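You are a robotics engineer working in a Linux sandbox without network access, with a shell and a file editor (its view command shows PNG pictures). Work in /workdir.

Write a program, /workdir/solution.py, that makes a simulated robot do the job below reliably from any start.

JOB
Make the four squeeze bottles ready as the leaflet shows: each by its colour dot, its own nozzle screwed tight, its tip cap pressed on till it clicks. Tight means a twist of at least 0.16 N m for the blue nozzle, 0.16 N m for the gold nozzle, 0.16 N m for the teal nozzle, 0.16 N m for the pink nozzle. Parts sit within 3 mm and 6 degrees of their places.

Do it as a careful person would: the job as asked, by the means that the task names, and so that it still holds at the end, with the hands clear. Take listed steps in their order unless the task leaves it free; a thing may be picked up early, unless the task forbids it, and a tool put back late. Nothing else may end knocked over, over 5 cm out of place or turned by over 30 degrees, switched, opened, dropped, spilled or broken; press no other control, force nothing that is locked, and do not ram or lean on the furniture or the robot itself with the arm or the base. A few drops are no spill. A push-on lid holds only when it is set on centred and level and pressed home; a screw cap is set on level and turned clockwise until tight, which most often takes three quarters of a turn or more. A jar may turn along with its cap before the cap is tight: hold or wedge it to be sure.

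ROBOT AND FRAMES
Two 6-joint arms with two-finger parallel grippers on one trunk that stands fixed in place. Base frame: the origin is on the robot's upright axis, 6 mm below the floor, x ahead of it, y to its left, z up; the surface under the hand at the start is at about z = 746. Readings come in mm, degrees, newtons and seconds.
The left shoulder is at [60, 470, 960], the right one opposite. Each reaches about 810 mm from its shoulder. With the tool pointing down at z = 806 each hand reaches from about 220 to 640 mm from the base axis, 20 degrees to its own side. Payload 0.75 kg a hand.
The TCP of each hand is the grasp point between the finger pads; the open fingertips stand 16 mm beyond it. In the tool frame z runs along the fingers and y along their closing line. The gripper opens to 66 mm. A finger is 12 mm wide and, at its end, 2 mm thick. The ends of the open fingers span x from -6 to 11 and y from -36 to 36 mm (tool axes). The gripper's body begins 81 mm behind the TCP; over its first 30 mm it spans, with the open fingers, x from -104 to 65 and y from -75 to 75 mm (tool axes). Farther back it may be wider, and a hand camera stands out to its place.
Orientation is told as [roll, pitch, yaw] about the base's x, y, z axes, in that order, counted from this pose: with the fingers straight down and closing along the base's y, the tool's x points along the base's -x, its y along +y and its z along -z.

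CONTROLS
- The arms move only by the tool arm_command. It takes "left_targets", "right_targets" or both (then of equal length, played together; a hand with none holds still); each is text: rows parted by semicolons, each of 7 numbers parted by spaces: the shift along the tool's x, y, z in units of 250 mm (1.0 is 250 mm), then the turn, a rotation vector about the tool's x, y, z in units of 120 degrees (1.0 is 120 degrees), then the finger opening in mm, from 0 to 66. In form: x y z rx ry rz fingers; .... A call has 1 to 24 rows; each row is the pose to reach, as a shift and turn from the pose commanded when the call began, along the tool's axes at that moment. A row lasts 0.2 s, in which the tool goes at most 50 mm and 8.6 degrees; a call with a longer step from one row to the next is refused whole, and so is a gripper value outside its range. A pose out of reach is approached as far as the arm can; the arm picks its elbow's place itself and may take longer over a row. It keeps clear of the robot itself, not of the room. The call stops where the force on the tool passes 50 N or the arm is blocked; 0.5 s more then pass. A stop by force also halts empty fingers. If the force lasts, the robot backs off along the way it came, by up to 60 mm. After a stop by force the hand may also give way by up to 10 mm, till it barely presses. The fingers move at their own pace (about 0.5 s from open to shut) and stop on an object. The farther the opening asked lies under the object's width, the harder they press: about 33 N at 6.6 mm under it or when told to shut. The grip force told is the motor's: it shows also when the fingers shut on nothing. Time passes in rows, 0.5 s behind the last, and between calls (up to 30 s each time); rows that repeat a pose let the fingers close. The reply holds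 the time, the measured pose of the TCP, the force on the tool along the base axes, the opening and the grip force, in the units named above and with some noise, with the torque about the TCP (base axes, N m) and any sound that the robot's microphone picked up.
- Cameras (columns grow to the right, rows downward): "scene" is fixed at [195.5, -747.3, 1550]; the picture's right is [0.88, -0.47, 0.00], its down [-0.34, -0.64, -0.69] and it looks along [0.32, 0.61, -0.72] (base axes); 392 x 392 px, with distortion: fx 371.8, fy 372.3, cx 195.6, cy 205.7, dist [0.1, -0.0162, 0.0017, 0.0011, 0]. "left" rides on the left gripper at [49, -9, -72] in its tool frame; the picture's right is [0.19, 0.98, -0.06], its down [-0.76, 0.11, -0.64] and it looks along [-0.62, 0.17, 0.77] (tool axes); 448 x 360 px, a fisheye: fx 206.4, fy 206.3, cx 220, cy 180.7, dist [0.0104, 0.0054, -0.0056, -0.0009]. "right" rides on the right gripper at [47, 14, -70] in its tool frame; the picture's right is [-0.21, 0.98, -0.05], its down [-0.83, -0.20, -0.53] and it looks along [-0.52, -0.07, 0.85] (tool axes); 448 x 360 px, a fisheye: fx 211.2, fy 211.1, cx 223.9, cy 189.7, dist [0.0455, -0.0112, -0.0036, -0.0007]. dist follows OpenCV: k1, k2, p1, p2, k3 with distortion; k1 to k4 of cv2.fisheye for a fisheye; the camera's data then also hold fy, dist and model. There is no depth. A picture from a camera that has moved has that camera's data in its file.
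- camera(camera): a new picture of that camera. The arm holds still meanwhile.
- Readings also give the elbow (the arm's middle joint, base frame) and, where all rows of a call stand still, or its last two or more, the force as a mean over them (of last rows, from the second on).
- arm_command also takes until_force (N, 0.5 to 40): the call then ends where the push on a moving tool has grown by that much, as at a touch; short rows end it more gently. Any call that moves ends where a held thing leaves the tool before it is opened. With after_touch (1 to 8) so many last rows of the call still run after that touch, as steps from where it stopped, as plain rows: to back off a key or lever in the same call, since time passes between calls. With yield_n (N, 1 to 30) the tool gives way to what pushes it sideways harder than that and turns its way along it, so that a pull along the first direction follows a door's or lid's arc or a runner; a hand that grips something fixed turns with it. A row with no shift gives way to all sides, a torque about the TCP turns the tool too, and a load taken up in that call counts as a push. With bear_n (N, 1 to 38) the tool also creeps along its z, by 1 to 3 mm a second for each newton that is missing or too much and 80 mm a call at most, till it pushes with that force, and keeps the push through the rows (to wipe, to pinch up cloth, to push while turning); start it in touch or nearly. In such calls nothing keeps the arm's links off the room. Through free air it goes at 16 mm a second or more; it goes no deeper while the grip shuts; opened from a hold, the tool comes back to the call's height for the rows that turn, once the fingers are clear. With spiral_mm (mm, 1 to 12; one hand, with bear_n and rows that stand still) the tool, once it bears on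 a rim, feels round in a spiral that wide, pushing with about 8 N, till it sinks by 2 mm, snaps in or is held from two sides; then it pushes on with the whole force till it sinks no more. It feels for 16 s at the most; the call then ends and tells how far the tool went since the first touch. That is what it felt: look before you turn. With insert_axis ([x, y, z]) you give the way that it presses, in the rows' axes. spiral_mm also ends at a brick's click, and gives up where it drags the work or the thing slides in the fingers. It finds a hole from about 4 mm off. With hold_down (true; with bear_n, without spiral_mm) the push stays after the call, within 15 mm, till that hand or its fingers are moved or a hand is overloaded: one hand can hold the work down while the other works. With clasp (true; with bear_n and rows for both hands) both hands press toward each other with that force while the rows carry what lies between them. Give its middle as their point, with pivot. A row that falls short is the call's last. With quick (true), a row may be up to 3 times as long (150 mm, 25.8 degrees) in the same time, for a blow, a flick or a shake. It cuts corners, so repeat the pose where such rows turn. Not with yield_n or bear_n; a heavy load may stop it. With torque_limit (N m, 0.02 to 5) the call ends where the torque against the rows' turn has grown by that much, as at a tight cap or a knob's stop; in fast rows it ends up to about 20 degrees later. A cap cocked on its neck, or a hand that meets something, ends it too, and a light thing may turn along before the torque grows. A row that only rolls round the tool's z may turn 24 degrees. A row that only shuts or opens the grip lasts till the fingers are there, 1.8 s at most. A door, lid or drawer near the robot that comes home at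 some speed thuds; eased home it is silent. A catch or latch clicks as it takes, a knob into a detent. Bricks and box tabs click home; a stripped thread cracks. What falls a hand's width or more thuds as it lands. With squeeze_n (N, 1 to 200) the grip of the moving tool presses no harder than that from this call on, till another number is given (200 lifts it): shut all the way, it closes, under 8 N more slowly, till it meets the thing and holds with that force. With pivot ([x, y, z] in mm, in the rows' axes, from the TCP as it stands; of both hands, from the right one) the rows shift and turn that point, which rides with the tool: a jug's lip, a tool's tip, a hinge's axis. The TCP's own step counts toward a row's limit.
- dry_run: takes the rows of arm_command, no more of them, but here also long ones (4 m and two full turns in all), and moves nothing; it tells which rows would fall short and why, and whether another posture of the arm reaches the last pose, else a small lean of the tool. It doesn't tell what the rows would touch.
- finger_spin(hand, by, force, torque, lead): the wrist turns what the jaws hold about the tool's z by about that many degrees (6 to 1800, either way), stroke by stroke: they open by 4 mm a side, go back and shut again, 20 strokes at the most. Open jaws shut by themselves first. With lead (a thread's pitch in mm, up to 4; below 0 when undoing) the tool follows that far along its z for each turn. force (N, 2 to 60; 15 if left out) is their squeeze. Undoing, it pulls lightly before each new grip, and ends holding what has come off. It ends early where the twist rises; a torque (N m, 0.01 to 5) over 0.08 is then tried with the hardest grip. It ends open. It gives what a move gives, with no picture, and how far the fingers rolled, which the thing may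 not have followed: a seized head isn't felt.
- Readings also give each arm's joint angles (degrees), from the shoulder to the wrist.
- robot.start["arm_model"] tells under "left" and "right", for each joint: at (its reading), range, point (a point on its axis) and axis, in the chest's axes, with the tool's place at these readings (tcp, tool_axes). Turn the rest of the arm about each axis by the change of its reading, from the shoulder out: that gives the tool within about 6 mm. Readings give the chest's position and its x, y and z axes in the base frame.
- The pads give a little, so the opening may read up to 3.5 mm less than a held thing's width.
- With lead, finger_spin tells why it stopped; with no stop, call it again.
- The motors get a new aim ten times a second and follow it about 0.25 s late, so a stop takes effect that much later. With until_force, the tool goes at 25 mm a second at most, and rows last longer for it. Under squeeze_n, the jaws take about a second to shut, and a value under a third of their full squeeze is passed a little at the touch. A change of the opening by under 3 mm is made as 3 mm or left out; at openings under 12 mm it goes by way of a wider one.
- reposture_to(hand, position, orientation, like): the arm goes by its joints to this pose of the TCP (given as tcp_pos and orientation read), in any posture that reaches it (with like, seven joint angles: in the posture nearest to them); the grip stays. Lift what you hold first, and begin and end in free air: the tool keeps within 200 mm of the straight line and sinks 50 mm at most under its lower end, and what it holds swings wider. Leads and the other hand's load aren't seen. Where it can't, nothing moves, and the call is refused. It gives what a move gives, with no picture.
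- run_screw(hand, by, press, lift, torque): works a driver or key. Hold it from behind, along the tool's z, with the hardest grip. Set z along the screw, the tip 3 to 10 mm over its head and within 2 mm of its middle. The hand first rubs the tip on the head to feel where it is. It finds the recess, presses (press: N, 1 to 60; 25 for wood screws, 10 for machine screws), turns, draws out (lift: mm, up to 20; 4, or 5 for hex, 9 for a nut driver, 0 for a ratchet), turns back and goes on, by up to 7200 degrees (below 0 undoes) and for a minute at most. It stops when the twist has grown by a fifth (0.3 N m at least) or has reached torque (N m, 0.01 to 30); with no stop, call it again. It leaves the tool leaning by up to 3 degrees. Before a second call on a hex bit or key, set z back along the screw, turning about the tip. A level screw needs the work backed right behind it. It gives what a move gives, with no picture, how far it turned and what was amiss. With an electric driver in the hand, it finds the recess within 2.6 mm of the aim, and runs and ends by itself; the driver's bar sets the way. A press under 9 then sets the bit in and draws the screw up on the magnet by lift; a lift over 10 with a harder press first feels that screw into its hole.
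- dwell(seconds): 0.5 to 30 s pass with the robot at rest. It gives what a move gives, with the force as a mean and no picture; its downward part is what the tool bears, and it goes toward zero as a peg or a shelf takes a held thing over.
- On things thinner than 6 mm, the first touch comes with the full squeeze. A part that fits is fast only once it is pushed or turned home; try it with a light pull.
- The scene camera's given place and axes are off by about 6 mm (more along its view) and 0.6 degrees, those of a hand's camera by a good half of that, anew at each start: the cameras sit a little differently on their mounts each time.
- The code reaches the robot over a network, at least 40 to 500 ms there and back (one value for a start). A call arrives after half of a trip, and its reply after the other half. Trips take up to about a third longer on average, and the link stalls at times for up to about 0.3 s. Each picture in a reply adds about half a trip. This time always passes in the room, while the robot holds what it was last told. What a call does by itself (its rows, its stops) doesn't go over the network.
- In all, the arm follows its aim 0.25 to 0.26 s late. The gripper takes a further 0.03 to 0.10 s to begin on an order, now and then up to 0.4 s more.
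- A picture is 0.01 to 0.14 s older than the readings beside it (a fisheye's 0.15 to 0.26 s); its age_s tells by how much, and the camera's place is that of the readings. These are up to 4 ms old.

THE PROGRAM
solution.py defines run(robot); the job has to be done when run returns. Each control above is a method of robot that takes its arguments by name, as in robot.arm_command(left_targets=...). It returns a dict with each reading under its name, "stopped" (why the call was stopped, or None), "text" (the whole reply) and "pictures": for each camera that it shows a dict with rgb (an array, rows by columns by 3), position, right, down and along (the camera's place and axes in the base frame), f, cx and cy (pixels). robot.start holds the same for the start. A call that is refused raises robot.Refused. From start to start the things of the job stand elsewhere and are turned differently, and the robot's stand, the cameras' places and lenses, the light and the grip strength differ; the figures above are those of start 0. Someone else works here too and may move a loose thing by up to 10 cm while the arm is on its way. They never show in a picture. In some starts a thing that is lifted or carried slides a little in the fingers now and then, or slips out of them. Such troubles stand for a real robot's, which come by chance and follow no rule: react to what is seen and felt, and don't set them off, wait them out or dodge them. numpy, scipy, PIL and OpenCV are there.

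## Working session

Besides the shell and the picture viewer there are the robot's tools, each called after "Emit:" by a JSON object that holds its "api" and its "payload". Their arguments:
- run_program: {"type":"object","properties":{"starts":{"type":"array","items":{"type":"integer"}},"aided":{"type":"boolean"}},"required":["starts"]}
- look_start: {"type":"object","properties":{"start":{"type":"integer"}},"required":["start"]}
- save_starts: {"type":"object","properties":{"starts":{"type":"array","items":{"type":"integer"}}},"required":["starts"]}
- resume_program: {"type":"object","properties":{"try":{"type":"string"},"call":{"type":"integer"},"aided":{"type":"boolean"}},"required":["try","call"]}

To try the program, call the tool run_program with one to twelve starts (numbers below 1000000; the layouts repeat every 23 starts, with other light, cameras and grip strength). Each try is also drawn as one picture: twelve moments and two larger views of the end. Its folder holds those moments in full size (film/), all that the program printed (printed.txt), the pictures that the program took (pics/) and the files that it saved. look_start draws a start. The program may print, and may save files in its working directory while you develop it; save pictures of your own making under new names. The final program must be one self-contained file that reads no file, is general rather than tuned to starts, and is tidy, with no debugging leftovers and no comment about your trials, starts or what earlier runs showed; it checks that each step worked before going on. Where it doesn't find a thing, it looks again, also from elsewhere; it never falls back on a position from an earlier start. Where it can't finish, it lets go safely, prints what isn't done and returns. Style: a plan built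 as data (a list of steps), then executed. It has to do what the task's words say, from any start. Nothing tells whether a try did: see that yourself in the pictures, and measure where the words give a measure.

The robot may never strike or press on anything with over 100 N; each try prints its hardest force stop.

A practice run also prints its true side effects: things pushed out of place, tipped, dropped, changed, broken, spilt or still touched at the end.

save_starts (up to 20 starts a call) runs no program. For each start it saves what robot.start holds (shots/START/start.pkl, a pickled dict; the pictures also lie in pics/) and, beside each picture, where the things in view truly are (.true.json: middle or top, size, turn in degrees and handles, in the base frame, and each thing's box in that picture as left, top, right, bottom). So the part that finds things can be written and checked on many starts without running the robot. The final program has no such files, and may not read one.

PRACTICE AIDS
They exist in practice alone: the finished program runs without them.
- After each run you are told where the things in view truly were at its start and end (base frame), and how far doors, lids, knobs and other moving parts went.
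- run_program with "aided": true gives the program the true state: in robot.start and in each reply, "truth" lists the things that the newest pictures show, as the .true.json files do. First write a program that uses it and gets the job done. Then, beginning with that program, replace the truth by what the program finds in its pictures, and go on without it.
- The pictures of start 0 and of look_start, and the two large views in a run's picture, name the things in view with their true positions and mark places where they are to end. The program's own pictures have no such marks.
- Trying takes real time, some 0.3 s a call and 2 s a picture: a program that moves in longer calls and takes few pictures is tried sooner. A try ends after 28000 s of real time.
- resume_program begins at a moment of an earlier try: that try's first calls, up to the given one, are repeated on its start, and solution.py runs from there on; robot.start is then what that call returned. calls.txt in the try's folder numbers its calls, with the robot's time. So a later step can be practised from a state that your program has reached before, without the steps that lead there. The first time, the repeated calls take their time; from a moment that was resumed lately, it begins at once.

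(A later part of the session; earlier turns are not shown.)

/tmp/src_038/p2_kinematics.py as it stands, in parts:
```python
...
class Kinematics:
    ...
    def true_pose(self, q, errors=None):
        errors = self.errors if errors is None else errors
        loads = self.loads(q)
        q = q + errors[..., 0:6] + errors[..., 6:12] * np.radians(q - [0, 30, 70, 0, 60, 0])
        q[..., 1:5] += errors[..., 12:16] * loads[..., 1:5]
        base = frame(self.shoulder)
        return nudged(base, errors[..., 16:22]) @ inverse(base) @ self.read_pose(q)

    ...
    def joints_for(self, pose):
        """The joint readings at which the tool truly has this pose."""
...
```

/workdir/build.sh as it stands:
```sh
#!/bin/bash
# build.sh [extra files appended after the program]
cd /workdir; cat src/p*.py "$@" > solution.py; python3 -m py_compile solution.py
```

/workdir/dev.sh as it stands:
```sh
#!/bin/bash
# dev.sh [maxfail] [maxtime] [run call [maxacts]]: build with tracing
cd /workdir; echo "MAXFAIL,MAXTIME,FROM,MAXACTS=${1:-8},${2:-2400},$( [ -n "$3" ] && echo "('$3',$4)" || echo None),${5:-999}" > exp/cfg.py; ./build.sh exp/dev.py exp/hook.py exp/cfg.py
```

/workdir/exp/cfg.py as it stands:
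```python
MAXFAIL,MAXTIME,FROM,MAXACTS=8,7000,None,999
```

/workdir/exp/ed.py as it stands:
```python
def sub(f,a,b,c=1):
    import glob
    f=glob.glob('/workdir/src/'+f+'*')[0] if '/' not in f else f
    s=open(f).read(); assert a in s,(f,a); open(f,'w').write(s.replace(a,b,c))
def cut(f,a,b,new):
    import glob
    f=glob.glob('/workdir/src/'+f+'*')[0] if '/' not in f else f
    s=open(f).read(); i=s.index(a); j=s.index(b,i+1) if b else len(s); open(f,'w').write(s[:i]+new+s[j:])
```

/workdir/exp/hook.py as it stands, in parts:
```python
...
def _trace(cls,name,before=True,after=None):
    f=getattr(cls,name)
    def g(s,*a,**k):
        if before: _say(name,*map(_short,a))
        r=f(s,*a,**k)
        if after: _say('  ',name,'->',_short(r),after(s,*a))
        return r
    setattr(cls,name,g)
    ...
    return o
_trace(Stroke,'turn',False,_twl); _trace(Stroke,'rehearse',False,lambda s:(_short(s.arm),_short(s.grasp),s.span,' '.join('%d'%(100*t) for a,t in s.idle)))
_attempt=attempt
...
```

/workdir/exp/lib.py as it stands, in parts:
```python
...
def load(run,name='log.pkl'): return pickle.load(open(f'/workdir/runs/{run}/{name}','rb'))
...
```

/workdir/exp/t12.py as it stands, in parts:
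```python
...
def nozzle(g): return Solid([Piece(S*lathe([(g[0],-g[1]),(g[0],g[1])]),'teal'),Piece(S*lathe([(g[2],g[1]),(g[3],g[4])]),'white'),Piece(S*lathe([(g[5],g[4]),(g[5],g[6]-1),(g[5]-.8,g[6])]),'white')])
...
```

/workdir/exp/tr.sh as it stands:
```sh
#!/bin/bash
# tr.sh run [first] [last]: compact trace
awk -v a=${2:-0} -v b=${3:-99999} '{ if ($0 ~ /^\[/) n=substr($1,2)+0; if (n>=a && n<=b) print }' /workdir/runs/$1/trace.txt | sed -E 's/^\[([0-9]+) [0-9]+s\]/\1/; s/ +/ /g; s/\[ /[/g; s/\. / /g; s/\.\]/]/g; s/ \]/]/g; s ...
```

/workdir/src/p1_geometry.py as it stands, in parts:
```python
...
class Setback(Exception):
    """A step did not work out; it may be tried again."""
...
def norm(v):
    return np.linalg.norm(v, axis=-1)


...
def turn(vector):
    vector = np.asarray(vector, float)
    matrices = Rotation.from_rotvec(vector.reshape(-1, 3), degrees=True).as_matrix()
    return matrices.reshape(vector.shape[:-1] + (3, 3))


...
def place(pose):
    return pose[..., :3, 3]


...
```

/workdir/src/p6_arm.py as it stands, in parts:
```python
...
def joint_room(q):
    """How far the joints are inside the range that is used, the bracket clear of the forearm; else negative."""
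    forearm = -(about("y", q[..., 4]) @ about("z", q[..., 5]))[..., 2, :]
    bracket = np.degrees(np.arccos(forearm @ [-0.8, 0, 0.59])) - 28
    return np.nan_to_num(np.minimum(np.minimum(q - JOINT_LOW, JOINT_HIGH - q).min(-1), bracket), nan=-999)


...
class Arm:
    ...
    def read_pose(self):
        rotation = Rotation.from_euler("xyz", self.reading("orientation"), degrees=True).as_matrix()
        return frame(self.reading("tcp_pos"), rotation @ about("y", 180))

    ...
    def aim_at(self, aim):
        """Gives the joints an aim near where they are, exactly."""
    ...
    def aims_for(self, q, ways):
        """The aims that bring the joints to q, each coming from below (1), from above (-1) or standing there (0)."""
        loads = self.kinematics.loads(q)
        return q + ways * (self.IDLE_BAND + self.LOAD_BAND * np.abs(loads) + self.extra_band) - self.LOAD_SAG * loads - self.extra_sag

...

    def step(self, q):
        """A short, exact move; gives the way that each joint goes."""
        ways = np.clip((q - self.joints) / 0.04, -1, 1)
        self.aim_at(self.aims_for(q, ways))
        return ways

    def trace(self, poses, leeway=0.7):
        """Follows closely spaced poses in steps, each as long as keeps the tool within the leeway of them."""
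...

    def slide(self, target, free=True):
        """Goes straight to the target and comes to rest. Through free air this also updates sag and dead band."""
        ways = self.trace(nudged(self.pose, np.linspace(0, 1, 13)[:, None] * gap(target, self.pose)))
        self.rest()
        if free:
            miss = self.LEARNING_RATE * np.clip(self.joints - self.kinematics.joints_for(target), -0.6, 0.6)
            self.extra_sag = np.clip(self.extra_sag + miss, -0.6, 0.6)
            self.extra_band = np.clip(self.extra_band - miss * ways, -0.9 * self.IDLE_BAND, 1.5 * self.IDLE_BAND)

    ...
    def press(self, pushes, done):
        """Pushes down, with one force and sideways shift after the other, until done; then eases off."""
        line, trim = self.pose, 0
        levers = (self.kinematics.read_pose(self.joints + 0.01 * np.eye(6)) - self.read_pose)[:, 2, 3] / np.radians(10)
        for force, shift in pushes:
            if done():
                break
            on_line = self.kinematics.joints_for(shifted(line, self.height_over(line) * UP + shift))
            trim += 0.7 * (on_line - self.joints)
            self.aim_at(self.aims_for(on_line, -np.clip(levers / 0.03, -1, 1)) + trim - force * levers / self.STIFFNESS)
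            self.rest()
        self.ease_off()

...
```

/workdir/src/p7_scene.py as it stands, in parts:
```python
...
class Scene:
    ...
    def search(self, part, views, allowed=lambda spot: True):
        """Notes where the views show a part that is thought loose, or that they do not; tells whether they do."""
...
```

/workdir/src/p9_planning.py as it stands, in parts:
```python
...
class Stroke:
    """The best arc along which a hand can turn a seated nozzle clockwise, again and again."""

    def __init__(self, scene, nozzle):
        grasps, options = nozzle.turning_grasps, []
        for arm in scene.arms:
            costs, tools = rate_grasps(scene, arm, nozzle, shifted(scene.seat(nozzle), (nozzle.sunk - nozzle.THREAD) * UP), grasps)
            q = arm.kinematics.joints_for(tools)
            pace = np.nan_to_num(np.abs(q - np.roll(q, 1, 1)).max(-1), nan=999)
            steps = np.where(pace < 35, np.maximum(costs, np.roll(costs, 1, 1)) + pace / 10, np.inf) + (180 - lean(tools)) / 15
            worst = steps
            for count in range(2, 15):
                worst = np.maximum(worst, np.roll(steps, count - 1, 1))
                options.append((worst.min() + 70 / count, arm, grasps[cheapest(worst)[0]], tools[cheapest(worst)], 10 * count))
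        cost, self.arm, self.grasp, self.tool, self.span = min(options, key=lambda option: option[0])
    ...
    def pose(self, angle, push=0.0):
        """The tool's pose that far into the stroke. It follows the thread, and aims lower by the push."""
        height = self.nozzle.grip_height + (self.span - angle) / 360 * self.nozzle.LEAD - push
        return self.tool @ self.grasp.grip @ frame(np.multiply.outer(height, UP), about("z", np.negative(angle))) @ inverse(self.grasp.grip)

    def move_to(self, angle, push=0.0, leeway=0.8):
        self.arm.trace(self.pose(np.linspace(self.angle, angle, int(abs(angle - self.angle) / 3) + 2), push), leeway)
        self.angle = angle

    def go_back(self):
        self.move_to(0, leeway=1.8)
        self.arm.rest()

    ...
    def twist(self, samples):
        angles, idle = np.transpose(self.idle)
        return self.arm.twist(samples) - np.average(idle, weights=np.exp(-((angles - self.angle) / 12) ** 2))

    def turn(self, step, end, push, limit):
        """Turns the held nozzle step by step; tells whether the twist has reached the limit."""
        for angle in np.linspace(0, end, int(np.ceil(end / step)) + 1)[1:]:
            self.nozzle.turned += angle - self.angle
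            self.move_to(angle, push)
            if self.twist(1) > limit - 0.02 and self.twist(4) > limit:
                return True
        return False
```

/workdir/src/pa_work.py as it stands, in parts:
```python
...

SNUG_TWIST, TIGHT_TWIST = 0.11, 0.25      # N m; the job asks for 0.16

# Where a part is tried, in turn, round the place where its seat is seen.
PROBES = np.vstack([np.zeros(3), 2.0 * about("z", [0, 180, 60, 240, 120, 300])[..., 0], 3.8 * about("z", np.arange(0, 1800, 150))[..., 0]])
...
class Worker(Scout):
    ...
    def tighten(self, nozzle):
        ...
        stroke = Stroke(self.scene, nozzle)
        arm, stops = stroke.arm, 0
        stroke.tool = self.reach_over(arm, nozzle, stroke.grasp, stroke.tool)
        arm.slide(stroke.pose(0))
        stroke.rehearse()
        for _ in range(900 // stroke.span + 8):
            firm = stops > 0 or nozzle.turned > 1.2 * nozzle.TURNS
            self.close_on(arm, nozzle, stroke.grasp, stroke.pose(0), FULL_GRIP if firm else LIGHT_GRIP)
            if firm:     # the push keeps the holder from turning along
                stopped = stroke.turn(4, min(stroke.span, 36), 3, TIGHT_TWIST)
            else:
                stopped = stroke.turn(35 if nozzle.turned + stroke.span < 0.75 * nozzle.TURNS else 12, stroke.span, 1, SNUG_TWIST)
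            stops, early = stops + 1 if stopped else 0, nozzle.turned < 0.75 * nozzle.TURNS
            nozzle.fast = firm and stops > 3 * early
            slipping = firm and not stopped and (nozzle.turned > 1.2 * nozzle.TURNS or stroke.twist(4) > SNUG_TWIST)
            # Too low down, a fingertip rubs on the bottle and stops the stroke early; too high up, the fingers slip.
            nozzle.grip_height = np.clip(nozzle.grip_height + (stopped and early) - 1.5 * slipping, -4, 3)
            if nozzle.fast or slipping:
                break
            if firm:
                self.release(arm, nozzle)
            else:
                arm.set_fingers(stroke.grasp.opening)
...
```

```bash
cd /workdir/exp && cat mv.py cr.py hm.py who.py; python3 - <<'E'
exec(open('lib.py').read())
for n,k,kw,r in load('045_start55','moves.pkl'):
    if 2585<=n<=2622: print(n,k[:5],np.round(r['right_tcp_pos']),np.round(r['right_orientation']),np.round(r['right_contact_force']),r['right_grip_width'],r.get('heard'),[np.round(r['tr'].get(x,[0])).astype(int).tolist() for x in('pink squeeze bottle',)])
E
```

```text
from lib import *
run,a,b=sys.argv[1],int(sys.argv[2]),int(sys.argv[3])
for n,k,kw,r in load(run,'moves.pkl'):
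    if a<=n<=b:
        h='left' if 'left_targets' in kw or kw.get('hand')=='left' else 'right'; rows=kw.get(h+'_targets','').split(';')
        print(n,h[0],k[:5],len(rows),rows[-1].split()[-1][:4] if rows[0] else '',{x:y for x,y in kw.items() if x in('squeeze_n','torque_limit')} or '',np.round(r[h+'_tcp_pos'],1),np.round(r[h+'_orientation']),'F',np.round(r[h+'_contact_force']),'M',r[h+'_ft_torque'],'w',r[h+'_grip_width'],r[h+'_finger_force'],r['stopped'] or '',r.get('heard') or '')
import pickle,sys,numpy as np
np.set_printoptions(precision=1,suppress=True)
run,a,b,c=sys.argv[1],int(sys.argv[2]),int(sys.argv[3]),sys.argv[4]; top=sys.argv[5] if len(sys.argv)>5 else 'tip cap'; low={'tip cap':'nozzle','nozzle':'squeeze bottle'}[top]; last=None
for n,k,kw,r in pickle.load(open(f'/workdir/runs/{run}/moves.pkl','rb')):
    if k!='dwell': h='left' if 'left_targets' in kw or kw.get('hand')=='left' else 'right'
    t=r['tr']
    if a<=n<=b and f'{c} {top}' in t and f'{c} {low}' in t:
        u,v=np.array(t[f'{c} {top}']),np.array(t[f'{c} {low}']); s=(tuple((u-v)[:3].round(1)),u[3],v[3])
        if s!=last: print(n,(u-v)[:3],'tilt',u[3],v[3],'F',r[h+'_contact_force'][2],'w',r[h+'_grip_width'],r.get('heard') or '')
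        last=s
# hm.py run: when the holder and boards moved
import pickle,sys,numpy as np,re,glob
for d in sorted(glob.glob(f'/workdir/runs/{sys.argv[1]}*' if len(sys.argv[1])==3 else f'/workdir/runs/{sys.argv[1]}')):
  acts=[(int(m[1]),m[2]) for l in open(d+'/trace.txt') for m in [re.match(r'\[(\d+) \d+s\] ((?:mount|tighten|set_in_place|put_down|pick_up|click|recover)\b.{0,14})',l)] if m]; last={}; out=[]
  for n,k,kw,r in pickle.load(open(d+'/moves.pkl','rb')):
    for name in('squeeze bottle holder','nozzle board','bottle board','bottle rack leaflet'):
        if name in r['tr']:
            t=np.array(r['tr'][name]); l=last.setdefault(name,t); dy=(t[4]-l[4]+90)%180-90
            if np.linalg.norm((t-l)[:3])>3 or abs(dy)>2: out.append('%d %s %dmm %d° (%s)'%(n,name[:3],np.linalg.norm((t-l)[:3]),dy,([a for m,a in acts if m<n] or ['survey'])[-1][:12])); last[name]=t
  print(d[-7:],'; '.join(out))
import pickle,sys,glob,numpy as np
# things that jumped while no hand was near
for d in sorted(sum([glob.glob(f'/workdir/runs/{p}*') for p in sys.argv[1:]],[])):
    T={}; o=[]; H={}
    for n,k,kw,r in pickle.load(open(d+'/moves.pkl','rb')):
        for name,x in T.items(): H[name]=min([H.get(name,999)]+[np.linalg.norm(np.subtract(r[h+'_tcp_pos'],x[:3])) for h in('left','right')])
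        for name,x in r['tr'].items():
            if name in T and np.linalg.norm(np.subtract(x[:3],T[name][:3]))>12 and H[name]>(40 if 'holder' not in name and 'board' not in name else 0): o.append('%d %s %dmm %ddeg hand%d'%(n,name.replace('squeeze ',''),np.linalg.norm(np.subtract(x[:3],T[name][:3])),(x[4]-T[name][4]+180)%360-180,H[name]))
            T[name]=x; H[name]=min(np.linalg.norm(np.subtract(r[h+'_tcp_pos'],x[:3])) for h in('left','right'))
    print(d[-11:],'; '.join(o[:4]))
2585 dwell [580.  -6. 910.] [ -6. -49.  67.] [2. 2. 3.] 0.0 None [[588, -4, 800, 0, -118]]
2586 repos [580.  -7. 908.] [ -6. -49.  67.] [-14. -10.   1.] 0.0 None [[588, -4, 800, 0, -118]]
2587 dwell [580.  -7. 908.] [ -6. -49.  67.] [-15. -10.   0.] 0.0 None [[588, -4, 800, 0, -118]]
2588 repos [581.  -6. 909.] [ -6. -49.  67.] [15. 11. -2.] 0.0 None [[588, -4, 800, 0, -118]]
2589 dwell [581.  -6. 909.] [ -6. -49.  67.] [16. 11. -3.] 0.0 None [[588, -4, 800, 0, -118]]
2590 repos [580.  -6. 910.] [ -6. -49.  67.] [10.  7. -4.] 0.0 None [[588, -4, 800, 0, -118]]
2591 dwell [580.  -6. 910.] [ -5. -49.  67.] [10.  6. -4.] 0.0 None [[588, -4, 800, 0, -118]]
2592 repos [580.  -7. 905.] [ -6. -49.  67.] [-5. -2.  1.] 0.0 None [[588, -4, 800, 0, -118]]
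2593 dwell [580.  -7. 904.] [ -6. -49.  67.] [-6. -4.  1.] 0.0 None [[588, -4, 800, 0, -118]]
2594 repos [580.  -6. 903.] [ -6. -49.  67.] [3. 2. 4.] 0.0 None [[588, -4, 800, 0, -118]]
2595 dwell [580.  -6. 903.] [ -6. -49.  67.] [3. 2. 3.] 0.0 None [[588, -4, 800, 0, -118]]
2596 repos [580.  -6. 903.] [ -6. -49.  68.] [2. 1. 5.] 0.0 None [[588, -4, 800, 0, -118]]
2597 dwell [580.  -6. 903.] [ -6. -49.  68.] [ 0. -0.  5.] 0.0 None [[588, -4, 800, 0, -118]]
2598 arm_c [580.  -6. 903.] [ -6. -49.  68.] [0. 0. 4.] 0.0 None [[588, -4, 800, 0, -118]]
2599 repos [580.  -6. 902.] [ -6. -49.  68.] [ 8.  5. 11.] 0.0 None [[588, -4, 800, 0, -118]]
2600 dwell [579.  -5. 902.] [ -6. -49.  68.] [ 7.  4. 11.] 0.0 None [[588, -4, 800, 0, -118]]
2601 repos [580.  -6. 902.] [ -6. -49.  67.] [ 6.  5. 14.] 0.0 None [[588, -4, 800, 0, -118]]
2602 dwell [580.  -6. 902.] [ -6. -49.  67.] [ 6.  4. 16.] 0.0 None [[588, -4, 800, 0, -118]]
2603 repos [580.  -6. 902.] [ -6. -49.  68.] [ 7.  5. 19.] 0.0 None [[588, -4, 800, 0, -118]]
2604 dwell [580.  -6. 902.] [ -6. -49.  68.] [ 6.  4. 19.] 0.0 None [[588, -4, 800, 0, -118]]
2605 repos [580.  -6. 902.] [ -6. -49.  68.] [12.  8. 24.] 0.0 None [[588, -4, 800, 0, -118]]
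2606 dwell [580.  -6. 902.] [ -6. -49.  68.] [11.  7. 25.] 0.0 None [[588, -4, 800, 0, -118]]
2607 repos [580.  -6. 901.] [ -6. -49.  68.] [10.  6. 27.] 0.0 None [[588, -4, 800, 0, -118]]
2608 dwell [580.  -6. 901.] [ -6. -49.  68.] [ 9.  6. 26.] 0.0 None [[588, -4, 800, 0, -118]]
2609 repos [580.  -6. 901.] [ -6. -49.  68.] [ 9.  6. 29.] 0.0 None [[588, -4, 800, 0, -118]]
2610 dwell [580.  -6. 901.] [ -6. -49.  68.] [ 9.  6. 31.] 0.0 None [[588, -4, 800, 0, -118]]
2611 repos [578.  -5. 900.] [ -6. -49.  68.] [12.  9. 35.] 0.0 snap [[588, -4, 800, 0, -118]]
2612 dwell [574.  -4. 898.] [ -5. -48.  67.] [-3. -2. 33.] 0.0 None [[588, -4, 800, 0, -118]]
2613 repos [575.  -3. 899.] [ -5. -49.  67.] [5. 3. 1.] 0.0 None [[588, -4, 800, 0, -118]]
2614 repos [574.  -3. 940.] [ -5. -49.  67.] [-1.  0. -7.] 0.0 None [[586, -6, 841, 1, -121]]
2615 dwell [575.  -4. 939.] [ -5. -48.  67.] [-0. -0. -7.] 0.0 None [[584, -10, 841, 3, -124]]
2616 arm_c [575.  -4. 944.] [ -5. -48.  67.] [ 0. -0. -6.] 65.9 None [[702, -41, 764, 99, -119]]
2617 repos [575.  -4. 944.] [ -5. -48.  67.] [-6. -5. -2.] 65.9 None [[702, -41, 764, 99, -119]]
2618 arm_c [589. -62. 911.] [ 37. -35.   8.] [14.  9. -3.] 65.9 None [[702, -41, 764, 99, -119]]
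2619 dwell [589. -62. 911.] [ 37. -35.   7.] [15.  8. -2.] 65.9 None [[702, -41, 764, 99, -119]]
2621 repos [588. -62. 911.] [ 37. -36.   7.] [ 3.  1. -1.] 65.9 None [[702, -41, 764, 99, -119]]
2622 arm_c [520. -73. 829.] [-22.  17. 144.] [2. 1. 4.] 65.9 None [[702, -41, 764, 99, -119]]
```

```bash
cd /workdir/exp && python3 - <<'E'
import re,glob,pickle,numpy as np
for f in sorted(glob.glob('/workdir/runs/04[45]*/trace.txt')):
    L=open(f).read().split('\n'); o=[]; mode=''
    M={n:(k,kw,r) for n,k,kw,r in pickle.load(open(f.replace('trace.txt','moves.pkl'),'rb'))}
    for l in L:
        m=re.match(r'\[(\d+) \d+s\] +(\w+) (.*)',l)
        if not m: continue
        n=int(m[1])
        if m[2] in('mount','click','tighten'): mode=m[2] if 'cap' in m[3] else ''
        if m[2]=='lower': n0=n
        if m[2]=='press' and mode:
            h=M[n][1].get('hand') or ('left' if 'left_targets' in M[n][1] else 'right'); d=np.subtract(M[n-1][2][h+'_tcp_pos'],M[n0][2][h+'_tcp_pos'])
            o.append('%s%d%s(%.0f,%.0f)'%('T' if mode=='click' else '',(n-n0-2)//2,'' if 'snap' in m[3] else 'X',np.hypot(*d[:2]),d[2]))
    print(f.split('/')[3],' '.join(o))
E
python3 hm.py 045 | cut -c1-330
```

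```text
044_start0 T2(1,-1) 1(1,-1) 1(1,-1) 2(1,-2)
044_start10 T9(1,-2) 5(1,-1) 5(1,-1) 4(1,-1)
044_start11 T1(1,-2) 3(1,-2) 3(0,-2) 3(0,-1)
044_start13 T4(1,-2) 3(1,-2) 3(1,-2) 2(1,-1)
044_start15 T1(1,-1) 1(1,-1) 1(1,-1) 1(0,-1)
044_start20 5(1,-3) 5(1,-1) 7(1,-1)
044_start22 T1(1,-1) 2(1,-1) 1(1,-1) 1(1,-1)
044_start3 T4(2,-2) 4(1,-2) 5(1,-2) 5(1,-2)
044_start5 T4(1,-2) 3(0,-1) 3(1,-1) 4(1,-1)
044_start6 T2(1,-2) 3(0,-2) 3(1,-2)
045_start47 T9(0,-3) 8X(1,-6) T6(1,-2) 13X(1,-7) T4(1,-2) 7X(1,-9) T6(1,-2)
045_start48 T4(0,-2) 4(0,-2) 3(1,-2) 3(1,-2)
045_start50 T2(1,-2) 1(1,-1) 1(1,-1) 1(1,-1)
045_start52 T2(2,-1) 3(1,-2) 1(1,-1) 3(1,-2)
045_start53 T2(1,-2) 4(1,-2) 2(1,-1) 4(1,-2)
045_start54 T4(1,-2) 1(1,-1) 2(1,-2) 2(0,-2)
045_start55 T7(6,-5) 3(1,-2) 4(2,-1) 6(1,-2)
045_start58 T8(1,-2) 4(1,-2) 2(1,-2) 6(2,-3)
045_start60 T2(1,-2) 4(0,-1) 3(1,-1) 2(1,-1)
045_start62 T3(2,-2) 2(1,-2) 5(0,-2) 5(0,-2)
045_start63 T3(1,-2) 4(1,-1) 5(1,-2) 3(1,-2)
045_start66 T2(1,-2) 2(1,-1) 3(1,-1) 2(1,-1)
start47 
start48 
start50 
start52 
start53 1244 squ 3mm -1° (tighten teal)
start54 1631 squ 1mm -3° (tighten blue)
start55 3067 noz 3mm 1° (pick_up L bl)
start58 
start60 2466 noz 3mm 0° (pick_up R bl)
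start62 590 squ 3mm 1° (set_in_place); 1075 squ 4mm -4° (tighten pink); 1079 squ 6mm -4° (tighten pink); 1083 squ 5mm -3° (tighten pink); 1439 squ 2mm -6° (tighten teal); 1443 squ 3mm -4° (tighten teal); 1447 squ 2mm -4° (tighten teal); 1451 squ 1mm -4° (tighten teal); 1526 bot 3mm 0° (tighten teal); 1553 squ 3mm -5° (tighten te
start63 
start66 
```

```bash
cd /workdir/exp && grep -h HEARD ../runs/0[34]*/trace.txt | sed -E 's/.*HEARD ([a-z ,]+).*/\1/' | sort | uniq -c; python3 - <<'E'
import re,glob,numpy as np
P=[]
for f in sorted(glob.glob('/workdir/runs/045*/trace.txt')):
    prev=None
    for l in open(f):
        m=re.search(r'turn -> +(\d) (.*) turned (\d+) true (-?\d+) holder .* (-?[\d.]+)$',l)
        if not m: continue
        if re.match(r'[34]:',m[2]):
            print(f.split('/')[3][-2:],m[1],' '.join(x for x in m[2].split() if '!' in x or x.split(':')[0]+':' not in ''.join(y for y in m[2].split() if '!' in y)),'| T',m[3],'d',(prev[0]-int(m[4]))%360,'h',float(m[5])-prev[1])
        prev=int(m[4]),float(m[5])
E
```

```text
    104 snap 
      1 thud 
47 1 4:22 8:20 12:29! | T 653 d 2 h 0.0
47 1 4:21 8:27! | T 649 d 0 h 0.0
47 1 4:26! | T 633 d 0 h 0.0
47 1 4:26! | T 633 d 0 h 0.0
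48 1 4:11 8:18 12:34! | T 709 d 3 h 0.0
48 1 8:21 12:19 16:22 20:19 24:25! | T 684 d 19 h 0.0
48 1 4:21 8:19 12:30! | T 700 d 6 h 0.0
48 1 4:17 8:13 12:17 16:19 20:28! | T 684 d 15 h 0.0
50 1 3:18 7:21! 11:17! 15:19 18:22 22:23! 26:26! | T 716 d 14 h 0.0
50 1 4:22! 8:34! | T 694 d 6 h 0.0
50 1 4:22 8:26! | T 704 d 3 h 0.0
50 1 8:17 12:18 16:21 20:20 24:44! | T 712 d 19 h 0.0
52 1 4:51! | T 804 d 0 h 0.0
52 1 4:46! | T 781 d 1 h 0.0
52 1 4:44! | T 796 d 2 h 0.0
52 1 4:59! | T 785 d 0 h 0.0
53 1 4:36! | T 892 d 1 h 0.0
53 1 4:38! | T 902 d 1 h -1.0
53 1 4:15 8:16 12:16 16:19 20:33! | T 883 d 15 h 0.0
53 1 4:21 8:16 12:30! | T 886 d 8 h 0.0
54 1 4:55! | T 697 d 0 h -2.0
54 1 4:53! | T 689 d 359 h 0.0
54 1 4:37! | T 692 d 0 h 0.0
54 1 4:51! | T 692 d 0 h -1.0
55 1 4:46! | T 794 d 2 h 0.0
55 1 4:14 8:17 12:21 16:46! | T 776 d 15 h 0.0
55 0 4:11 8:15 12:14 16:18 20:12 24:12 28:9 32:9 36:13 | T 768 d 33 h 0.0
55 1 4:66! | T 784 d 0 h 0.0
55 1 4:16! 8:17 12:54! | T 780 d 7 h 0.0
58 1 4:64! | T 712 d 0 h 0.0
58 1 4:39! | T 701 d 2 h 0.0
58 1 4:45! | T 697 d 0 h 0.0
58 1 4:55! | T 692 d 0 h 0.0
60 0 4:5 8:11 12:-2 16:1 20:4 24:6 28:10 32:7 36:6 | T 246 d 33 h 0.0
60 1 4:19 8:21 12:27! | T 775 d 11 h 0.0
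60 1 4:15 8:18 12:21 16:24! 20:28! | T 788 d 15 h 0.0
60 1 4:21 8:20 12:44! | T 781 d 9 h -1.0
60 1 4:15 8:13 12:20 16:23! 20:26! | T 778 d 11 h 0.0
62 1 4:20! 12:22! 16:20! 20:18! 24:11! 28:25! | T 688 d 17 h -10.0
62 0 12:19 16:19! 20:23! 24:22! 28:23! 32:19! 36:24! | T 710 d 18 h -17.0
62 1 4:25! | T 725 d 0 h -2.0
62 1 4:21! 8:24! 12:24! 16:28! | T 682 d 10 h -4.0
62 1 4:15 8:21 12:19! 16:26! | T 669 d 13 h -1.0
63 1 4:22! 8:23! 12:22! 16:32! | T 785 d 14 h 0.0
63 1 4:17 8:30! | T 796 d 6 h -1.0
63 1 4:18 8:22! 12:23! 16:43! | T 797 d 11 h 0.0
63 1 4:15 8:22! 12:23! 16:27! | T 785 d 14 h 0.0
66 1 4:53! | T 834 d 0 h 0.0
66 1 4:20 8:33! | T 819 d 6 h 0.0
66 1 4:45! | T 832 d 0 h 0.0
66 1 4:38! | T 820 d 0 h 0.0
```

```bash
cd /workdir/exp && cat > th.py <<'E'
# th.py run: true angle turned per nozzle, and twist against the angle left
import re,glob,sys,pickle,numpy as np
for d in sorted(sum([glob.glob(f'/workdir/runs/{p}*') for p in sys.argv[1:]],[])):
    M=pickle.load(open(d+'/moves.pkl','rb')); o=[]; s=open(d+'/trace.txt').read()
    for n0,c in sorted((int(m[1]),c) for c in('blue','gold','teal','pink') for m in [re.search(r'\[(\d+) \d+s\] tighten '+c,s)] if m):
        A=np.array([(r['tr'][c+' nozzle'][4]-r['tr'][c+' squeeze bottle'][4],r['tr'][c+' nozzle'][2]-r['tr'][c+' squeeze bottle'][2]) for n,k,kw,r in M if n>n0 and c+' nozzle' in r['tr'] and c+' squeeze bottle' in r['tr']])
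        a=np.unwrap(A[:,0],period=360); o.append('%d(%.0f>%.0f)'%(a[0]-a[-1],A[0,1],A[-1,1]))
    print(d[-7:],*o)
E
python3 th.py 044 045; ./tr.sh 045_start47 | grep -B2 "turn -> 1 4:" | grep turn | cut -c1-150; grep -h "true places\|moving\|went" ../runs/045_start47/printed.txt
```

```text
_start0 813(63>57) 814(63>57) 813(63>57) 813(63>56)
850 turn -> 1 11:16 11:11! turned 641 true -57 holder [510 148] -45.0
862 turn -> 1 4:22 8:20 12:31 12:29! turned 653 true -59 holder [510 148] -45.0
1126 turn -> 1 11:0 23:-1 35:1 46:6 58:6 70:13 70:9! 81:19 81:16! turned 641 true -96 holder [510 148] -45.0
1141 turn -> 1 4:21 8:28 8:27! turned 649 true -96 holder [510 148] -45.0
1390 turn -> 1 11:-6 23:-1 35:0 46:1 58:8 70:16 70:19! turned 629 true -119 holder [510 148] -45.0
1400 turn -> 1 4:27 4:26! turned 633 true -119 holder [510 148] -45.0
1633 turn -> 1 11:8 23:-3 35:0 46:7 58:10 58:9! 70:21 70:25! turned 629 true -142 holder [510 148] -45.0
1647 turn -> 1 4:32 4:26! turned 633 true -142 holder [510 148] -45.0Traceback (most recent call last):
  File "/workdir/exp/th.py", line 4, in <module>
    M=pickle.load(open(d+'/moves.pkl','rb')); o=[]; s=open(d+'/trace.txt').read()
                  ~~~~^^^^^^^^^^^^^^^^^^^^^
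FileNotFoundError: [Errno 2] No such file or directory: '/workdir/runs/044_start1/moves.pkl'
```

```bash
cd /workdir/exp && rm -rf ../runs/044_start1 ../runs/044_start2; python3 th.py 044 045
```

```text
_start0 813(63>57) 814(63>57) 813(63>57) 813(63>56)
start10 622(59>54) 624(59>54) 623(59>54) 623(59>54)
start11 601(59>55) 601(59>55) 601(59>55) 601(59>55)
start13 845(60>53) 845(60>53) 847(60>53) 846(60>53)
start15 648(61>56) 648(61>56) 647(61>56) 648(61>56)
start20 799(63>56) 800(63>56) 799(63>56) 799(63>56)
start22 631(60>55) 626(60>55) 631(60>55) 631(60>55)
_start3 609(62>57) 609(62>57) 608(62>57) 608(62>57)
_start5 719(63>57) 711(63>57) 712(63>57) 714(63>57)
_start6 766(61>55) 768(61>55) 767(61>55) 767(61>55)
start47 616(58>53) 615(58>53) 615(58>53) 617(58>53)
start48 674(62>57) 674(62>57) 674(62>57) 673(62>57)
start50 689(63>57) 688(63>57) 687(63>57) 689(63>57)
start52 768(61>55) 767(61>55) 767(61>55) 767(61>55)
start53 870(61>54) 871(61>54) 871(61>54) 872(61>54)
start54 681(61>55) 680(61>55) 680(61>55) 680(61>55)
start55 599(63>-9) 749(63>57) 749(63>57) 751(63>57)
start58 680(60>55) 679(60>55) 680(60>55) 680(60>55)
start60 762(62>55) 767(62>55) 767(62>55) 762(62>55)
start62 662(60>55) 661(60>55) 662(60>55) 653(60>55)
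start63 778(62>56) 779(62>56) 778(62>56) 778(62>56)
start66 800(63>56) 798(63>56) 800(63>56) 800(63>56)
```

```bash
cd /workdir/exp && python3 mv.py 045_start62 1422 1455 | grep -v dwell | cut -c1-130; python3 - <<'E'
exec(open('ed.py').read())
cut('p6','    def step(self, q):','    def slide(self','''    def levers(self):
        """How far the tool rises, in metres, for a radian of each joint."""
        return (self.kinematics.read_pose(self.joints + 0.01 * np.eye(6)) - self.read_pose)[:, 2, 3] / np.radians(10)

    def step(self, q, bearing):
        """A short, exact move, bearing down with that force; gives the way that each joint goes."""
        ways = np.clip((q - self.joints) / 0.04, -1, 1)
        self.aim_at(self.aims_for(q, ways) - bearing * self.levers() / self.STIFFNESS)
        return ways

    def trace(self, poses, leeway=0.7, bearing=0.0):
        """Follows closely spaced poses in steps, each as long as keeps the tool within the leeway of them."""
        path = self.kinematics.joints_for(poses)
        if joint_room(path).min() < -8 or np.abs(np.diff(np.vstack([self.joints, path]), axis=0)).max() > 40:
            raise Setback(f"the {self.side} arm cannot reach there")
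        start = 0
        for end in range(2, len(poses)):
            straight = self.kinematics.true_pose(np.linspace(path[start], path[end], end - start + 1))
            if norm(place(straight) - place(poses[start:end + 1])).max() > leeway:
                start = end - 1
                self.step(path[start], bearing)
        return self.step(path[-1], bearing)

''')
sub('p6','''        line, trim = self.pose, 0
        levers = (self.kinematics.read_pose(self.joints + 0.01 * np.eye(6)) - self.read_pose)[:, 2, 3] / np.radians(10)
''','''        line, levers, trim = self.pose, self.levers(), 0
''')
cut('p9','    def move_to(self, angle','    def go_back','''    def move_to(self, angle, push=0.0, bearing=0.0, leeway=0.8):
        self.arm.trace(self.pose(np.linspace(self.angle, angle, int(abs(angle - self.angle) / 3) + 2), push), leeway, bearing)
        self.angle = angle

''')
cut('p9','    def turn(self, step',None,'''    def advance(self, step, end, push, bearing):
        """Turns the held nozzle, pausing after each step."""
        for angle in np.linspace(0, end, int(np.ceil(end / step)) + 1)[1:]:
            self.nozzle.turned += angle - self.angle
            self.move_to(angle, push, bearing)
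            yield

    def run_down(self):
        """A light stroke; tells whether the nozzle has come snug."""
        step = 35 if self.nozzle.turned + self.span < 0.75 * self.nozzle.TURNS else 12
        return any(self.twist(1) > self.SNUG - 0.02 and self.twist(4) > self.SNUG for _ in self.advance(step, self.span, 1, 0))

    def wrench(self):
        """A short stroke that bears down, so that the holder does not turn along; tells whether the nozzle is tight."""
        twists = []
        for _ in self.advance(2.5, min(self.span, 45), 2, 9):
            twists.append(self.twist(3))
            if twists[-1] > self.HARD_STOP or np.sum(twists[-8:]) / 8 > self.TIGHT:
                return True
        return False
''')
sub('p9','''again and again."""

    def __init__(self, scene, nozzle):''','''again and again."""

    # N m. The job asks for 0.16; tight is a hard stop, or a lasting twist at which the fingers slip.
    SNUG, TIGHT, HARD_STOP = 0.11, 0.22, 0.36

    def __init__(self, scene, nozzle):''')
sub('pa','SNUG_TWIST, TIGHT_TWIST = 0.11, 0.25      # N m; the job asks for 0.16\n\n','')
cut('pa','            if firm:     # the push','            stops, early','            stopped = stroke.wrench() if firm else stroke.run_down()\n')
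sub('pa','stroke.twist(4) > SNUG_TWIST','stroke.twist(4) > stroke.SNUG')
sub('/workdir/exp/hook.py',"_trace(Stroke,'turn',False,_twl);","_trace(Stroke,'run_down',False,_twl); _trace(Stroke,'wrench',False,_twl);")
E
ls ../runs/045_start62/state* ../runs/045_start47/state* | sed 's/.*state//' | tr '\n' ' '; grep -h " tighten " ../runs/045_start62/trace.txt ../runs/045_start47/trace.txt; cd ..; ./dev.sh 3 3000 045_start62 1206 5
```

```text
1422 l arm_c 2 42.1 {'squeeze_n': 200} [575.2  30.7 849.8] [ -0. -42. -35.] F [ 11. -10.  -4.] M [-0.03, 0.01, 0.0] w 42.0 0.0  
1423 l repos 1   [573.8  28.1 850. ] [ -1. -41. -23.] F [-8.  8.  2.] M [-0.12, 0.01, -0.06] w 42.0 0.2  
1424 l repos 1   [571.8  26.  848.2] [ -2. -40.  -9.] F [-10.  12.   2.] M [-0.18, -0.02, -0.07] w 42.0 0.2  
1425 l repos 1   [572.3  25.8 847.8] [ -1. -40.  -1.] F [-12.  15.   1.] M [-0.16, -0.01, -0.1] w 42.0 0.2  
1427 l arm_c 2 0.00 {'squeeze_n': 200} [572.8  25.8 847.9] [ -1. -40.  -1.] F [-13.  15.   0.] M [-0.14, -0.2, -0.1] w 26.8 32.1  
1428 l repos 1   [573.4  26.1 848.6] [ -2. -40.  -4.] F [ 12. -16.  -2.] M [0.34, 0.06, 0.24] w 26.8 31.9  
1429 l repos 1   [573.5  26.6 848.9] [ -2. -40.  -8.] F [ 13. -15.  -2.] M [0.35, 0.1, 0.34] w 26.8 31.6  
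1430 l repos 1   [573.1  26.9 849.1] [ -2. -41. -12.] F [ 12. -13.  -2.] M [0.38, 0.3, 0.31] w 26.8 32.9  
1431 l repos 1   [573.7  27.2 849.3] [ -2. -41. -16.] F [ 12. -13.  -2.] M [0.49, 0.0, 0.37] w 26.8 31.8  
1435 l repos 1   [574.2  27.7 849.6] [ -2. -41. -20.] F [ 11. -13.  -2.] M [0.41, 0.27, 0.37] w 26.8 31.6  
1439 l repos 1   [573.9  28.9 849.7] [ -1. -41. -24.] F [ 12. -12.  -3.] M [0.46, 0.26, 0.32] w 26.8 32.0  
1443 l repos 1   [574.9  29.7 850.1] [ -1. -41. -28.] F [ 11. -13.  -3.] M [0.4, -0.01, 0.34] w 26.8 31.9  
1447 l repos 1   [575.6  29.9 850.1] [ -1. -42. -32.] F [ 12. -12.  -3.] M [0.46, 0.04, 0.33] w 26.8 32.2  
1451 l repos 1   [575.2  28.9 850.5] [ -1. -42. -36.] F [ 10. -12.  -1.] M [0.54, 0.27, 0.37] w 26.8 31.7  
1004.pkl 1154.pkl 1286.pkl 1413.pkl 1531.pkl 1662.pkl 1915.pkl 1967.pkl 2036.pkl 2087.pkl 2173.pkl 2221.pkl 231.pkl 2316.pkl 2358.pkl 2495.pkl 2538.pkl 332.pkl 407.pkl 478.pkl 549.pkl 679.pkl 877.pkl 1137.pkl 1206.pkl 1500.pkl 1518.pkl 1614.pkl 1684.pkl 1916.pkl 2059.pkl 2236.pkl 2309.pkl 231.pkl 2350.pkl 2465.pkl 2540.pkl 2664.pkl 374.pkl 458.pkl 535.pkl 610.pkl 712.pkl [712 744s] tighten pink nozzle
[1206 1195s] tighten teal nozzle
[1518 1499s] tighten teal nozzle
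[1684 1645s] tighten gold nozzle
[2059 1979s] tighten blue nozzle
[679 673s] tighten pink nozzle
[1004 986s] tighten teal nozzle
[1286 1262s] tighten gold nozzle
[1531 1492s] tighten blue nozzle
```

Emit:
{"api": "resume_program", "payload": {"try": "045_start62", "call": 1206, "aided": true}}

```text
start 62: the program ran to its end; ended at 2662 s after 828 calls; force stops 0; side effects: none; picture: runs/046_start62/film.png
truly, at the start (base frame, mm): squeeze bottle holder middle [542.0, 33.0, 750.0], turned -34.0 degrees; blue squeeze bottle middle [718.0, 371.0, 787.0], turned 73.0 degrees; gold squeeze bottle middle [506.0, 312.0, 787.0], turned 122.0 degrees; teal squeeze bottle middle [607.0, 273.0, 787.0], turned 87.0 degrees; pink squeeze bottle middle [532.0, 378.0, 787.0], turned -88.0 degrees; blue nozzle middle [563.0, -206.0, 755.0], turned -135.0 degrees; gold nozzle middle [550.0, -287.0, 755.0], turned 89.0 degrees; teal nozzle middle [482.0, -206.0, 755.0], turned 117.0 degrees; pink nozzle middle [638.0, -207.0, 755.0], turned -47.0 degrees; blue tip cap middle [369.0, -236.0, 747.0], turned -144.0 degrees; gold tip cap middle [399.0, -173.0, 747.0], turned -151.0 degrees; teal tip cap middle [441.0, -52.0, 738.0], turned 67.0 degrees; pink tip cap middle [274.0, -101.0, 738.0], turned 119.0 degrees; nozzle board middle [501.0, -241.0, 736.0], turned -112.0 degrees
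truly, at the end (base frame, mm): squeeze bottle holder middle [554.0, 48.0, 750.0], turned -51.0 degrees; blue squeeze bottle middle [501.0, 126.0, 789.0], turned -51.0 degrees; gold squeeze bottle middle [540.0, 77.0, 789.0], turned 37.0 degrees; teal squeeze bottle middle [579.0, 28.0, 789.0], turned 126.0 degrees; pink squeeze bottle middle [619.0, -21.0, 789.0], turned -54.0 degrees; blue nozzle middle [501.0, 126.0, 844.0], turned -85.0 degrees; gold nozzle middle [540.0, 77.0, 844.0], turned -99.0 degrees; teal nozzle middle [579.0, 28.0, 844.0], turned -102.0 degrees; pink nozzle middle [619.0, -21.0, 844.0], turned 50.0 degrees; blue tip cap middle [368.0, -236.0, 747.0], turned 128.0 degrees; gold tip cap middle [399.0, -173.0, 747.0], turned 125.0 degrees; teal tip cap middle [441.0, -52.0, 738.0], turned 67.0 degrees; pink tip cap middle [274.0, -101.0, 738.0], turned 119.0 degrees; bottle board middle [628.0, 301.0, 736.0], turned -105.0 degrees; bottle rack leaflet middle [844.0, 7.0, 859.0], turned -103.0 degrees; nozzle board middle [501.0, -241.0, 736.0], turned -112.0 degrees

[2034 1689s] cpu 11
```

```bash
cd /workdir/exp && ./tr.sh 046_start62 | grep "wrench\|run_down -> 1" | cut -c1-200; n=$(./tr.sh 046_start62 | grep wrench | cut -d' ' -f1); for k in $n; do python3 mv.py 046_start62 $((k-28)) $k | grep -v dwell | cut -c1-130 | tail -n 9; echo; done;  python3 th.py 046
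```

```text
1470 run_down -> 1 11:6 22:10 22:7! 34:16 34:12! turned 674 true -213 holder [556 44] -45.0
1513 wrench -> 1 2:7! 5:15! 7:15! 10:21! 12:22! 15:20! 17:20! 20:32! 22:32! turned 696 true -228 holder [557 49] -48.0
1778 run_down -> 1 12:0 24:5 36:0 48:7 60:4 72:26 72:20! turned 672 true -125 holder [558 48] -49.0
1803 wrench -> 1 2:17! 5:27! 7:27! 10:22! 12:27! 15:38! turned 687 true -137 holder [556 48] -51.0
1985 run_down -> 1 11:2 23:2 35:0 46:3 58:4 70:1 81:3 93:17 93:17! turned 653 true -18 holder [556 48] -51.0
2021 wrench -> 1 2:17! 5:23! 7:22! 10:25! 12:28! 15:29! 17:26! 20:38! turned 673 true -34 holder [556 47] -51.0
1487 l repos 1   [571.   26.1 844.1] [ -1. -40.  -3.] F [ 11. -15.   2.] M [0.19, -0.09, 0.22] w 26.8 31.5  
1490 l repos 1   [570.9  27.  844.1] [ -1. -40.  -5.] F [ 12. -14.   2.] M [0.19, 0.15, 0.3] w 26.8 31.7  
1493 l repos 1   [570.7  27.4 844.2] [ -1. -40.  -7.] F [ 11. -13.   2.] M [0.34, 0.1, 0.28] w 26.8 32.1  
1496 l repos 1   [570.6  27.9 844.4] [ -1. -40. -10.] F [ 11. -12.   3.] M [0.31, 0.15, 0.35] w 26.8 32.1  
1499 l repos 1   [570.7  28.4 844.5] [ -1. -40. -12.] F [ 11. -13.   2.] M [0.38, 0.09, 0.4] w 26.8 32.1  
1502 l repos 1   [571.1  28.8 844.7] [ -1. -40. -15.] F [ 10. -13.   3.] M [0.38, 0.13, 0.35] w 26.8 31.6  
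1505 l repos 1   [571.3  29.3 844.9] [ -1. -40. -17.] F [ 10. -13.   3.] M [0.38, 0.07, 0.32] w 26.8 31.9  
1508 l repos 1   [571.7  30.  845.1] [ -1. -40. -20.] F [ 10. -12.   1.] M [0.34, -0.19, 0.44] w 26.6 32.5  
1511 l repos 1   [572.9  31.9 845.3] [ -1. -40. -23.] F [  9. -11.   2.] M [0.47, -0.14, 0.44] w 26.6 32.3  

1782 l repos 1   [534.9  73.3 847.9] [ -2. -30.   5.] F [-9. 10.  1.] M [-0.21, -0.02, -0.05] w 42.4 0.0  
1783 l repos 1   [535.2  72.4 847.3] [ -2. -30.  19.] F [-11.  13.   1.] M [-0.23, -0.02, -0.11] w 42.4 0.0  
1785 l arm_c 2 0.00 {'squeeze_n': 200} [536.2  71.9 847.6] [ -2. -30.  20.] F [ 4. -6.  4.] M [0.13, 0.25, 0.15] w 26.8 31.8  
1786 l repos 1   [535.3  72.8 847.7] [ -2. -30.  17.] F [ 11. -12.   5.] M [0.51, -0.05, 0.33] w 26.8 32.3  
1789 l repos 1   [534.9  72.9 847.8] [ -2. -30.  15.] F [ 12. -12.   5.] M [0.29, 0.24, 0.41] w 26.8 32.0  
1792 l repos 1   [535.   73.  847.8] [ -2. -30.  13.] F [ 10. -12.   4.] M [0.35, -0.04, 0.36] w 26.8 31.6  
1795 l repos 1   [535.   73.5 847.9] [ -2. -30.  10.] F [ 10. -12.   6.] M [0.58, 0.13, 0.39] w 26.8 32.0  
1798 l repos 1   [535.1  73.6 847.9] [ -2. -30.   8.] F [ 10. -11.   5.] M [0.43, -0.06, 0.4] w 26.8 31.9  
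1801 l repos 1   [534.5  73.6 848. ] [ -2. -30.   6.] F [  9. -11.   5.] M [0.35, 0.29, 0.46] w 26.8 32.4  

1997 l arm_c 2 0.00 {'squeeze_n': 200} [500.6 125.3 844.9] [  0.   2. 109.] F [ 16. -11.   0.] M [0.12, 0.28, 0.01] w 27.2 31.7  
1998 l repos 1   [500.5 125.6 844.4] [ -0.   2. 107.] F [10. -7. 13.] M [0.37, 0.34, 0.18] w 27.2 32.5  
2001 l repos 1   [500.6 125.5 844.3] [ -0.   2. 105.] F [-10.   8.  11.] M [-0.28, -0.03, 0.24] w 27.2 31.1  
2004 l repos 1   [500.7 125.5 844.2] [ -0.   2. 103.] F [-7.  7. 13.] M [-0.02, 0.0, 0.23] w 27.2 32.3  
2007 l repos 1   [500.9 125.4 844.3] [ -0.   2. 100.] F [-4.  3. 14.] M [0.06, 0.17, 0.26] w 27.2 32.3  
2010 l repos 1   [500.9 125.5 844.3] [-0.  2. 98.] F [-4.  4. 12.] M [0.07, 0.15, 0.3] w 27.2 31.8  
2013 l repos 1   [501.  125.5 844.3] [-0.  2. 95.] F [-3.  4. 14.] M [0.11, 0.17, 0.3] w 27.2 31.5  
2016 l repos 1   [501.2 125.5 844.2] [-0.  2. 93.] F [ 4. -1. 15.] M [0.42, 0.34, 0.28] w 27.2 31.9  
2019 l repos 1   [501.4 125.3 844.2] [-1.  2. 91.] F [ 3. -2. 14.] M [0.12, 0.51, 0.47] w 27.2 32.4  

start62 -1(55>55) 661(60>55) 663(60>55) 663(60>55)
```

```bash
cd /workdir && pkill -f "sleep 60" ; grep -n "def wrench" src/p9*.py; ./dev.sh 3 3000 045_start47 679 5 && echo built
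```

```text
161:    def wrench(self):
built
```

Emit:
{"api": "resume_program", "payload": {"try": "045_start47", "call": 679, "aided": true}}

```text
start 47: the program ran to its end; ended at 1950 s after 787 calls; force stops 0; side effects: none; picture: runs/047_start47/film.png
truly, at the start (base frame, mm): squeeze bottle holder middle [510.0, 148.0, 764.0], turned -45.0 degrees; blue squeeze bottle middle [342.0, 368.0, 800.0], turned 28.0 degrees; gold squeeze bottle middle [380.0, 545.0, 800.0], turned 100.0 degrees; teal squeeze bottle middle [547.0, 465.0, 800.0], turned 165.0 degrees; pink squeeze bottle middle [553.0, 555.0, 800.0], turned 147.0 degrees; blue nozzle middle [710.0, -226.0, 768.0], turned -102.0 degrees; gold nozzle middle [608.0, -155.0, 768.0], turned 27.0 degrees; teal nozzle middle [635.0, -50.0, 768.0], turned 6.0 degrees; pink nozzle middle [655.0, -132.0, 768.0], turned -108.0 degrees; blue tip cap middle [495.0, -213.0, 760.0], turned 149.0 degrees; gold tip cap middle [448.0, -141.0, 760.0], turned -3.0 degrees; teal tip cap middle [421.0, -76.0, 760.0], turned -120.0 degrees; pink tip cap middle [443.0, -262.0, 760.0], turned 62.0 degrees; bottle board middle [493.0, 451.0, 749.0], turned -94.0 degrees
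truly, at the end (base frame, mm): squeeze bottle holder middle [510.0, 148.0, 764.0], turned -45.0 degrees; blue squeeze bottle middle [451.0, 219.0, 802.0], turned 45.0 degrees; gold squeeze bottle middle [493.0, 175.0, 802.0], turned 42.0 degrees; teal squeeze bottle middle [537.0, 131.0, 802.0], turned 42.0 degrees; pink squeeze bottle middle [580.0, 87.0, 802.0], turned 42.0 degrees; blue nozzle middle [710.0, -226.0, 768.0], turned 174.0 degrees; gold nozzle middle [493.0, 175.0, 855.0], turned -81.0 degrees; teal nozzle middle [537.0, 131.0, 855.0], turned -34.0 degrees; pink nozzle middle [580.0, 87.0, 855.0], turned -17.0 degrees; blue tip cap middle [495.0, -214.0, 760.0], turned 60.0 degrees; gold tip cap middle [448.0, -141.0, 760.0], turned 80.0 degrees; teal tip cap middle [421.0, -77.0, 760.0], turned 155.0 degrees; pink tip cap middle [442.0, -262.0, 760.0], turned 151.0 degrees; bottle board middle [493.0, 451.0, 749.0], turned -94.0 degrees; bottle rack leaflet middle [815.0, 191.0, 880.0], turned -80.0 degrees; nozzle board middle [565.0, -159.0, 749.0], turned -82.0 degrees

[1466 1285s] cpu 19
```

```bash
cd /workdir/exp && ./tr.sh 047_start47 | grep "wrench\|run_down -> 1" | cut -c1-200; python3 th.py 047; n=$(./tr.sh 047_start47 | grep wrench | cut -d' ' -f1); for k in $n; do python3 mv.py 047_start47 $((k-28)) $k | grep -v dwell | cut -c1-130 | tail -n 9 | sed -n '1p;2p;5p;9p'; echo; done
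```

```text
868 run_down -> 1 11:13 11:10! 22:20 22:19! turned 652 true -59 holder [510 148] -45.0
900 wrench -> 1 2:17! 5:18! 7:12! 10:21! 12:28! 15:37! turned 667 true -59 holder [510 148] -45.0
1172 run_down -> 1 11:1 23:0 35:0 46:5 58:11 58:9! 70:8 81:15 81:15! turned 641 true -76 holder [510 148] -45.0
1202 wrench -> 1 2:26! 5:26! 7:21! 10:22! 12:26! 15:18! 17:24! 20:33! turned 661 true -76 holder [510 148] -45.0
1437 run_down -> 1 11:3 23:2 35:4 46:11 46:7! 58:-1 70:18 70:19! turned 629 true -123 holder [510 148] -45.0
1453 wrench -> 1 2:16! 5:23! 7:31! 10:46! turned 639 true -123 holder [510 148] -45.0
start47 615(58>53) 615(58>53) 616(58>53)
878 l repos 1   [571.1  71.3 862.3] [  1. -35.   4.] F [-15.  16.  -0.] M [-0.21, -0.17, -0.13] w 41.8 0.0  
880 l repos 1   [571.2  71.3 862.8] [  1. -35.   4.] F [-14.  15.   0.] M [-0.18, -0.14, -0.14] w 41.8 0.0  
886 l repos 1   [570.4  71.6 862.6] [  1. -34.  -0.] F [ 13. -14.   4.] M [0.25, 0.1, 0.32] w 26.2 30.4  
898 l repos 1   [568.4  72.1 862.1] [  2. -34. -10.] F [ 12. -14.   4.] M [0.35, 0.11, 0.53] w 26.2 29.7  

1178 l arm_c 2 0.00 {'squeeze_n': 200} [532.5 116.2 861.4] [ -1. -24.  25.] F [-13.  13.  -0.] M [-0.26, -0.12, -0.07] w 26.6 31.1
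1179 l repos 1   [532.1 116.5 861.2] [ -2. -24.  24.] F [ 12. -13.   6.] M [0.24, 0.13, 0.42] w 26.6 30.6  
1188 l repos 1   [530.6 116.3 861.3] [ -1. -24.  16.] F [ 13. -12.   5.] M [0.26, 0.15, 0.34] w 26.6 30.7  
1200 l repos 1   [529.7 116.8 860.5] [ -0. -24.   6.] F [ 11. -12.   6.] M [0.26, 0.2, 0.46] w 26.2 30.9  

1433 l repos 1   [492.5 164.6 853.6] [  5.   1. -93.] F [ 5. -3.  7.] M [0.12, 0.19, 0.01] w 26.6 14.5  
1434 l repos 1   [491.7 163.8 853.6] [   4.    2. -104.] F [ 0. -0.  3.] M [-0.22, -0.25, 0.25] w 26.2 15.4  
1441 l arm_c 2 0.00 {'squeeze_n': 200} [493.5 165.8 854.2] [  4.  -3. -35.] F [-10.   7.   0.] M [-0.21, -0.13, -0.03] w 26.2 30.8
1451 l repos 1   [493.3 165.5 853. ] [  4.  -3. -43.] F [10. -6.  7.] M [0.05, 0.0, 0.46] w 25.8 31.3  
```

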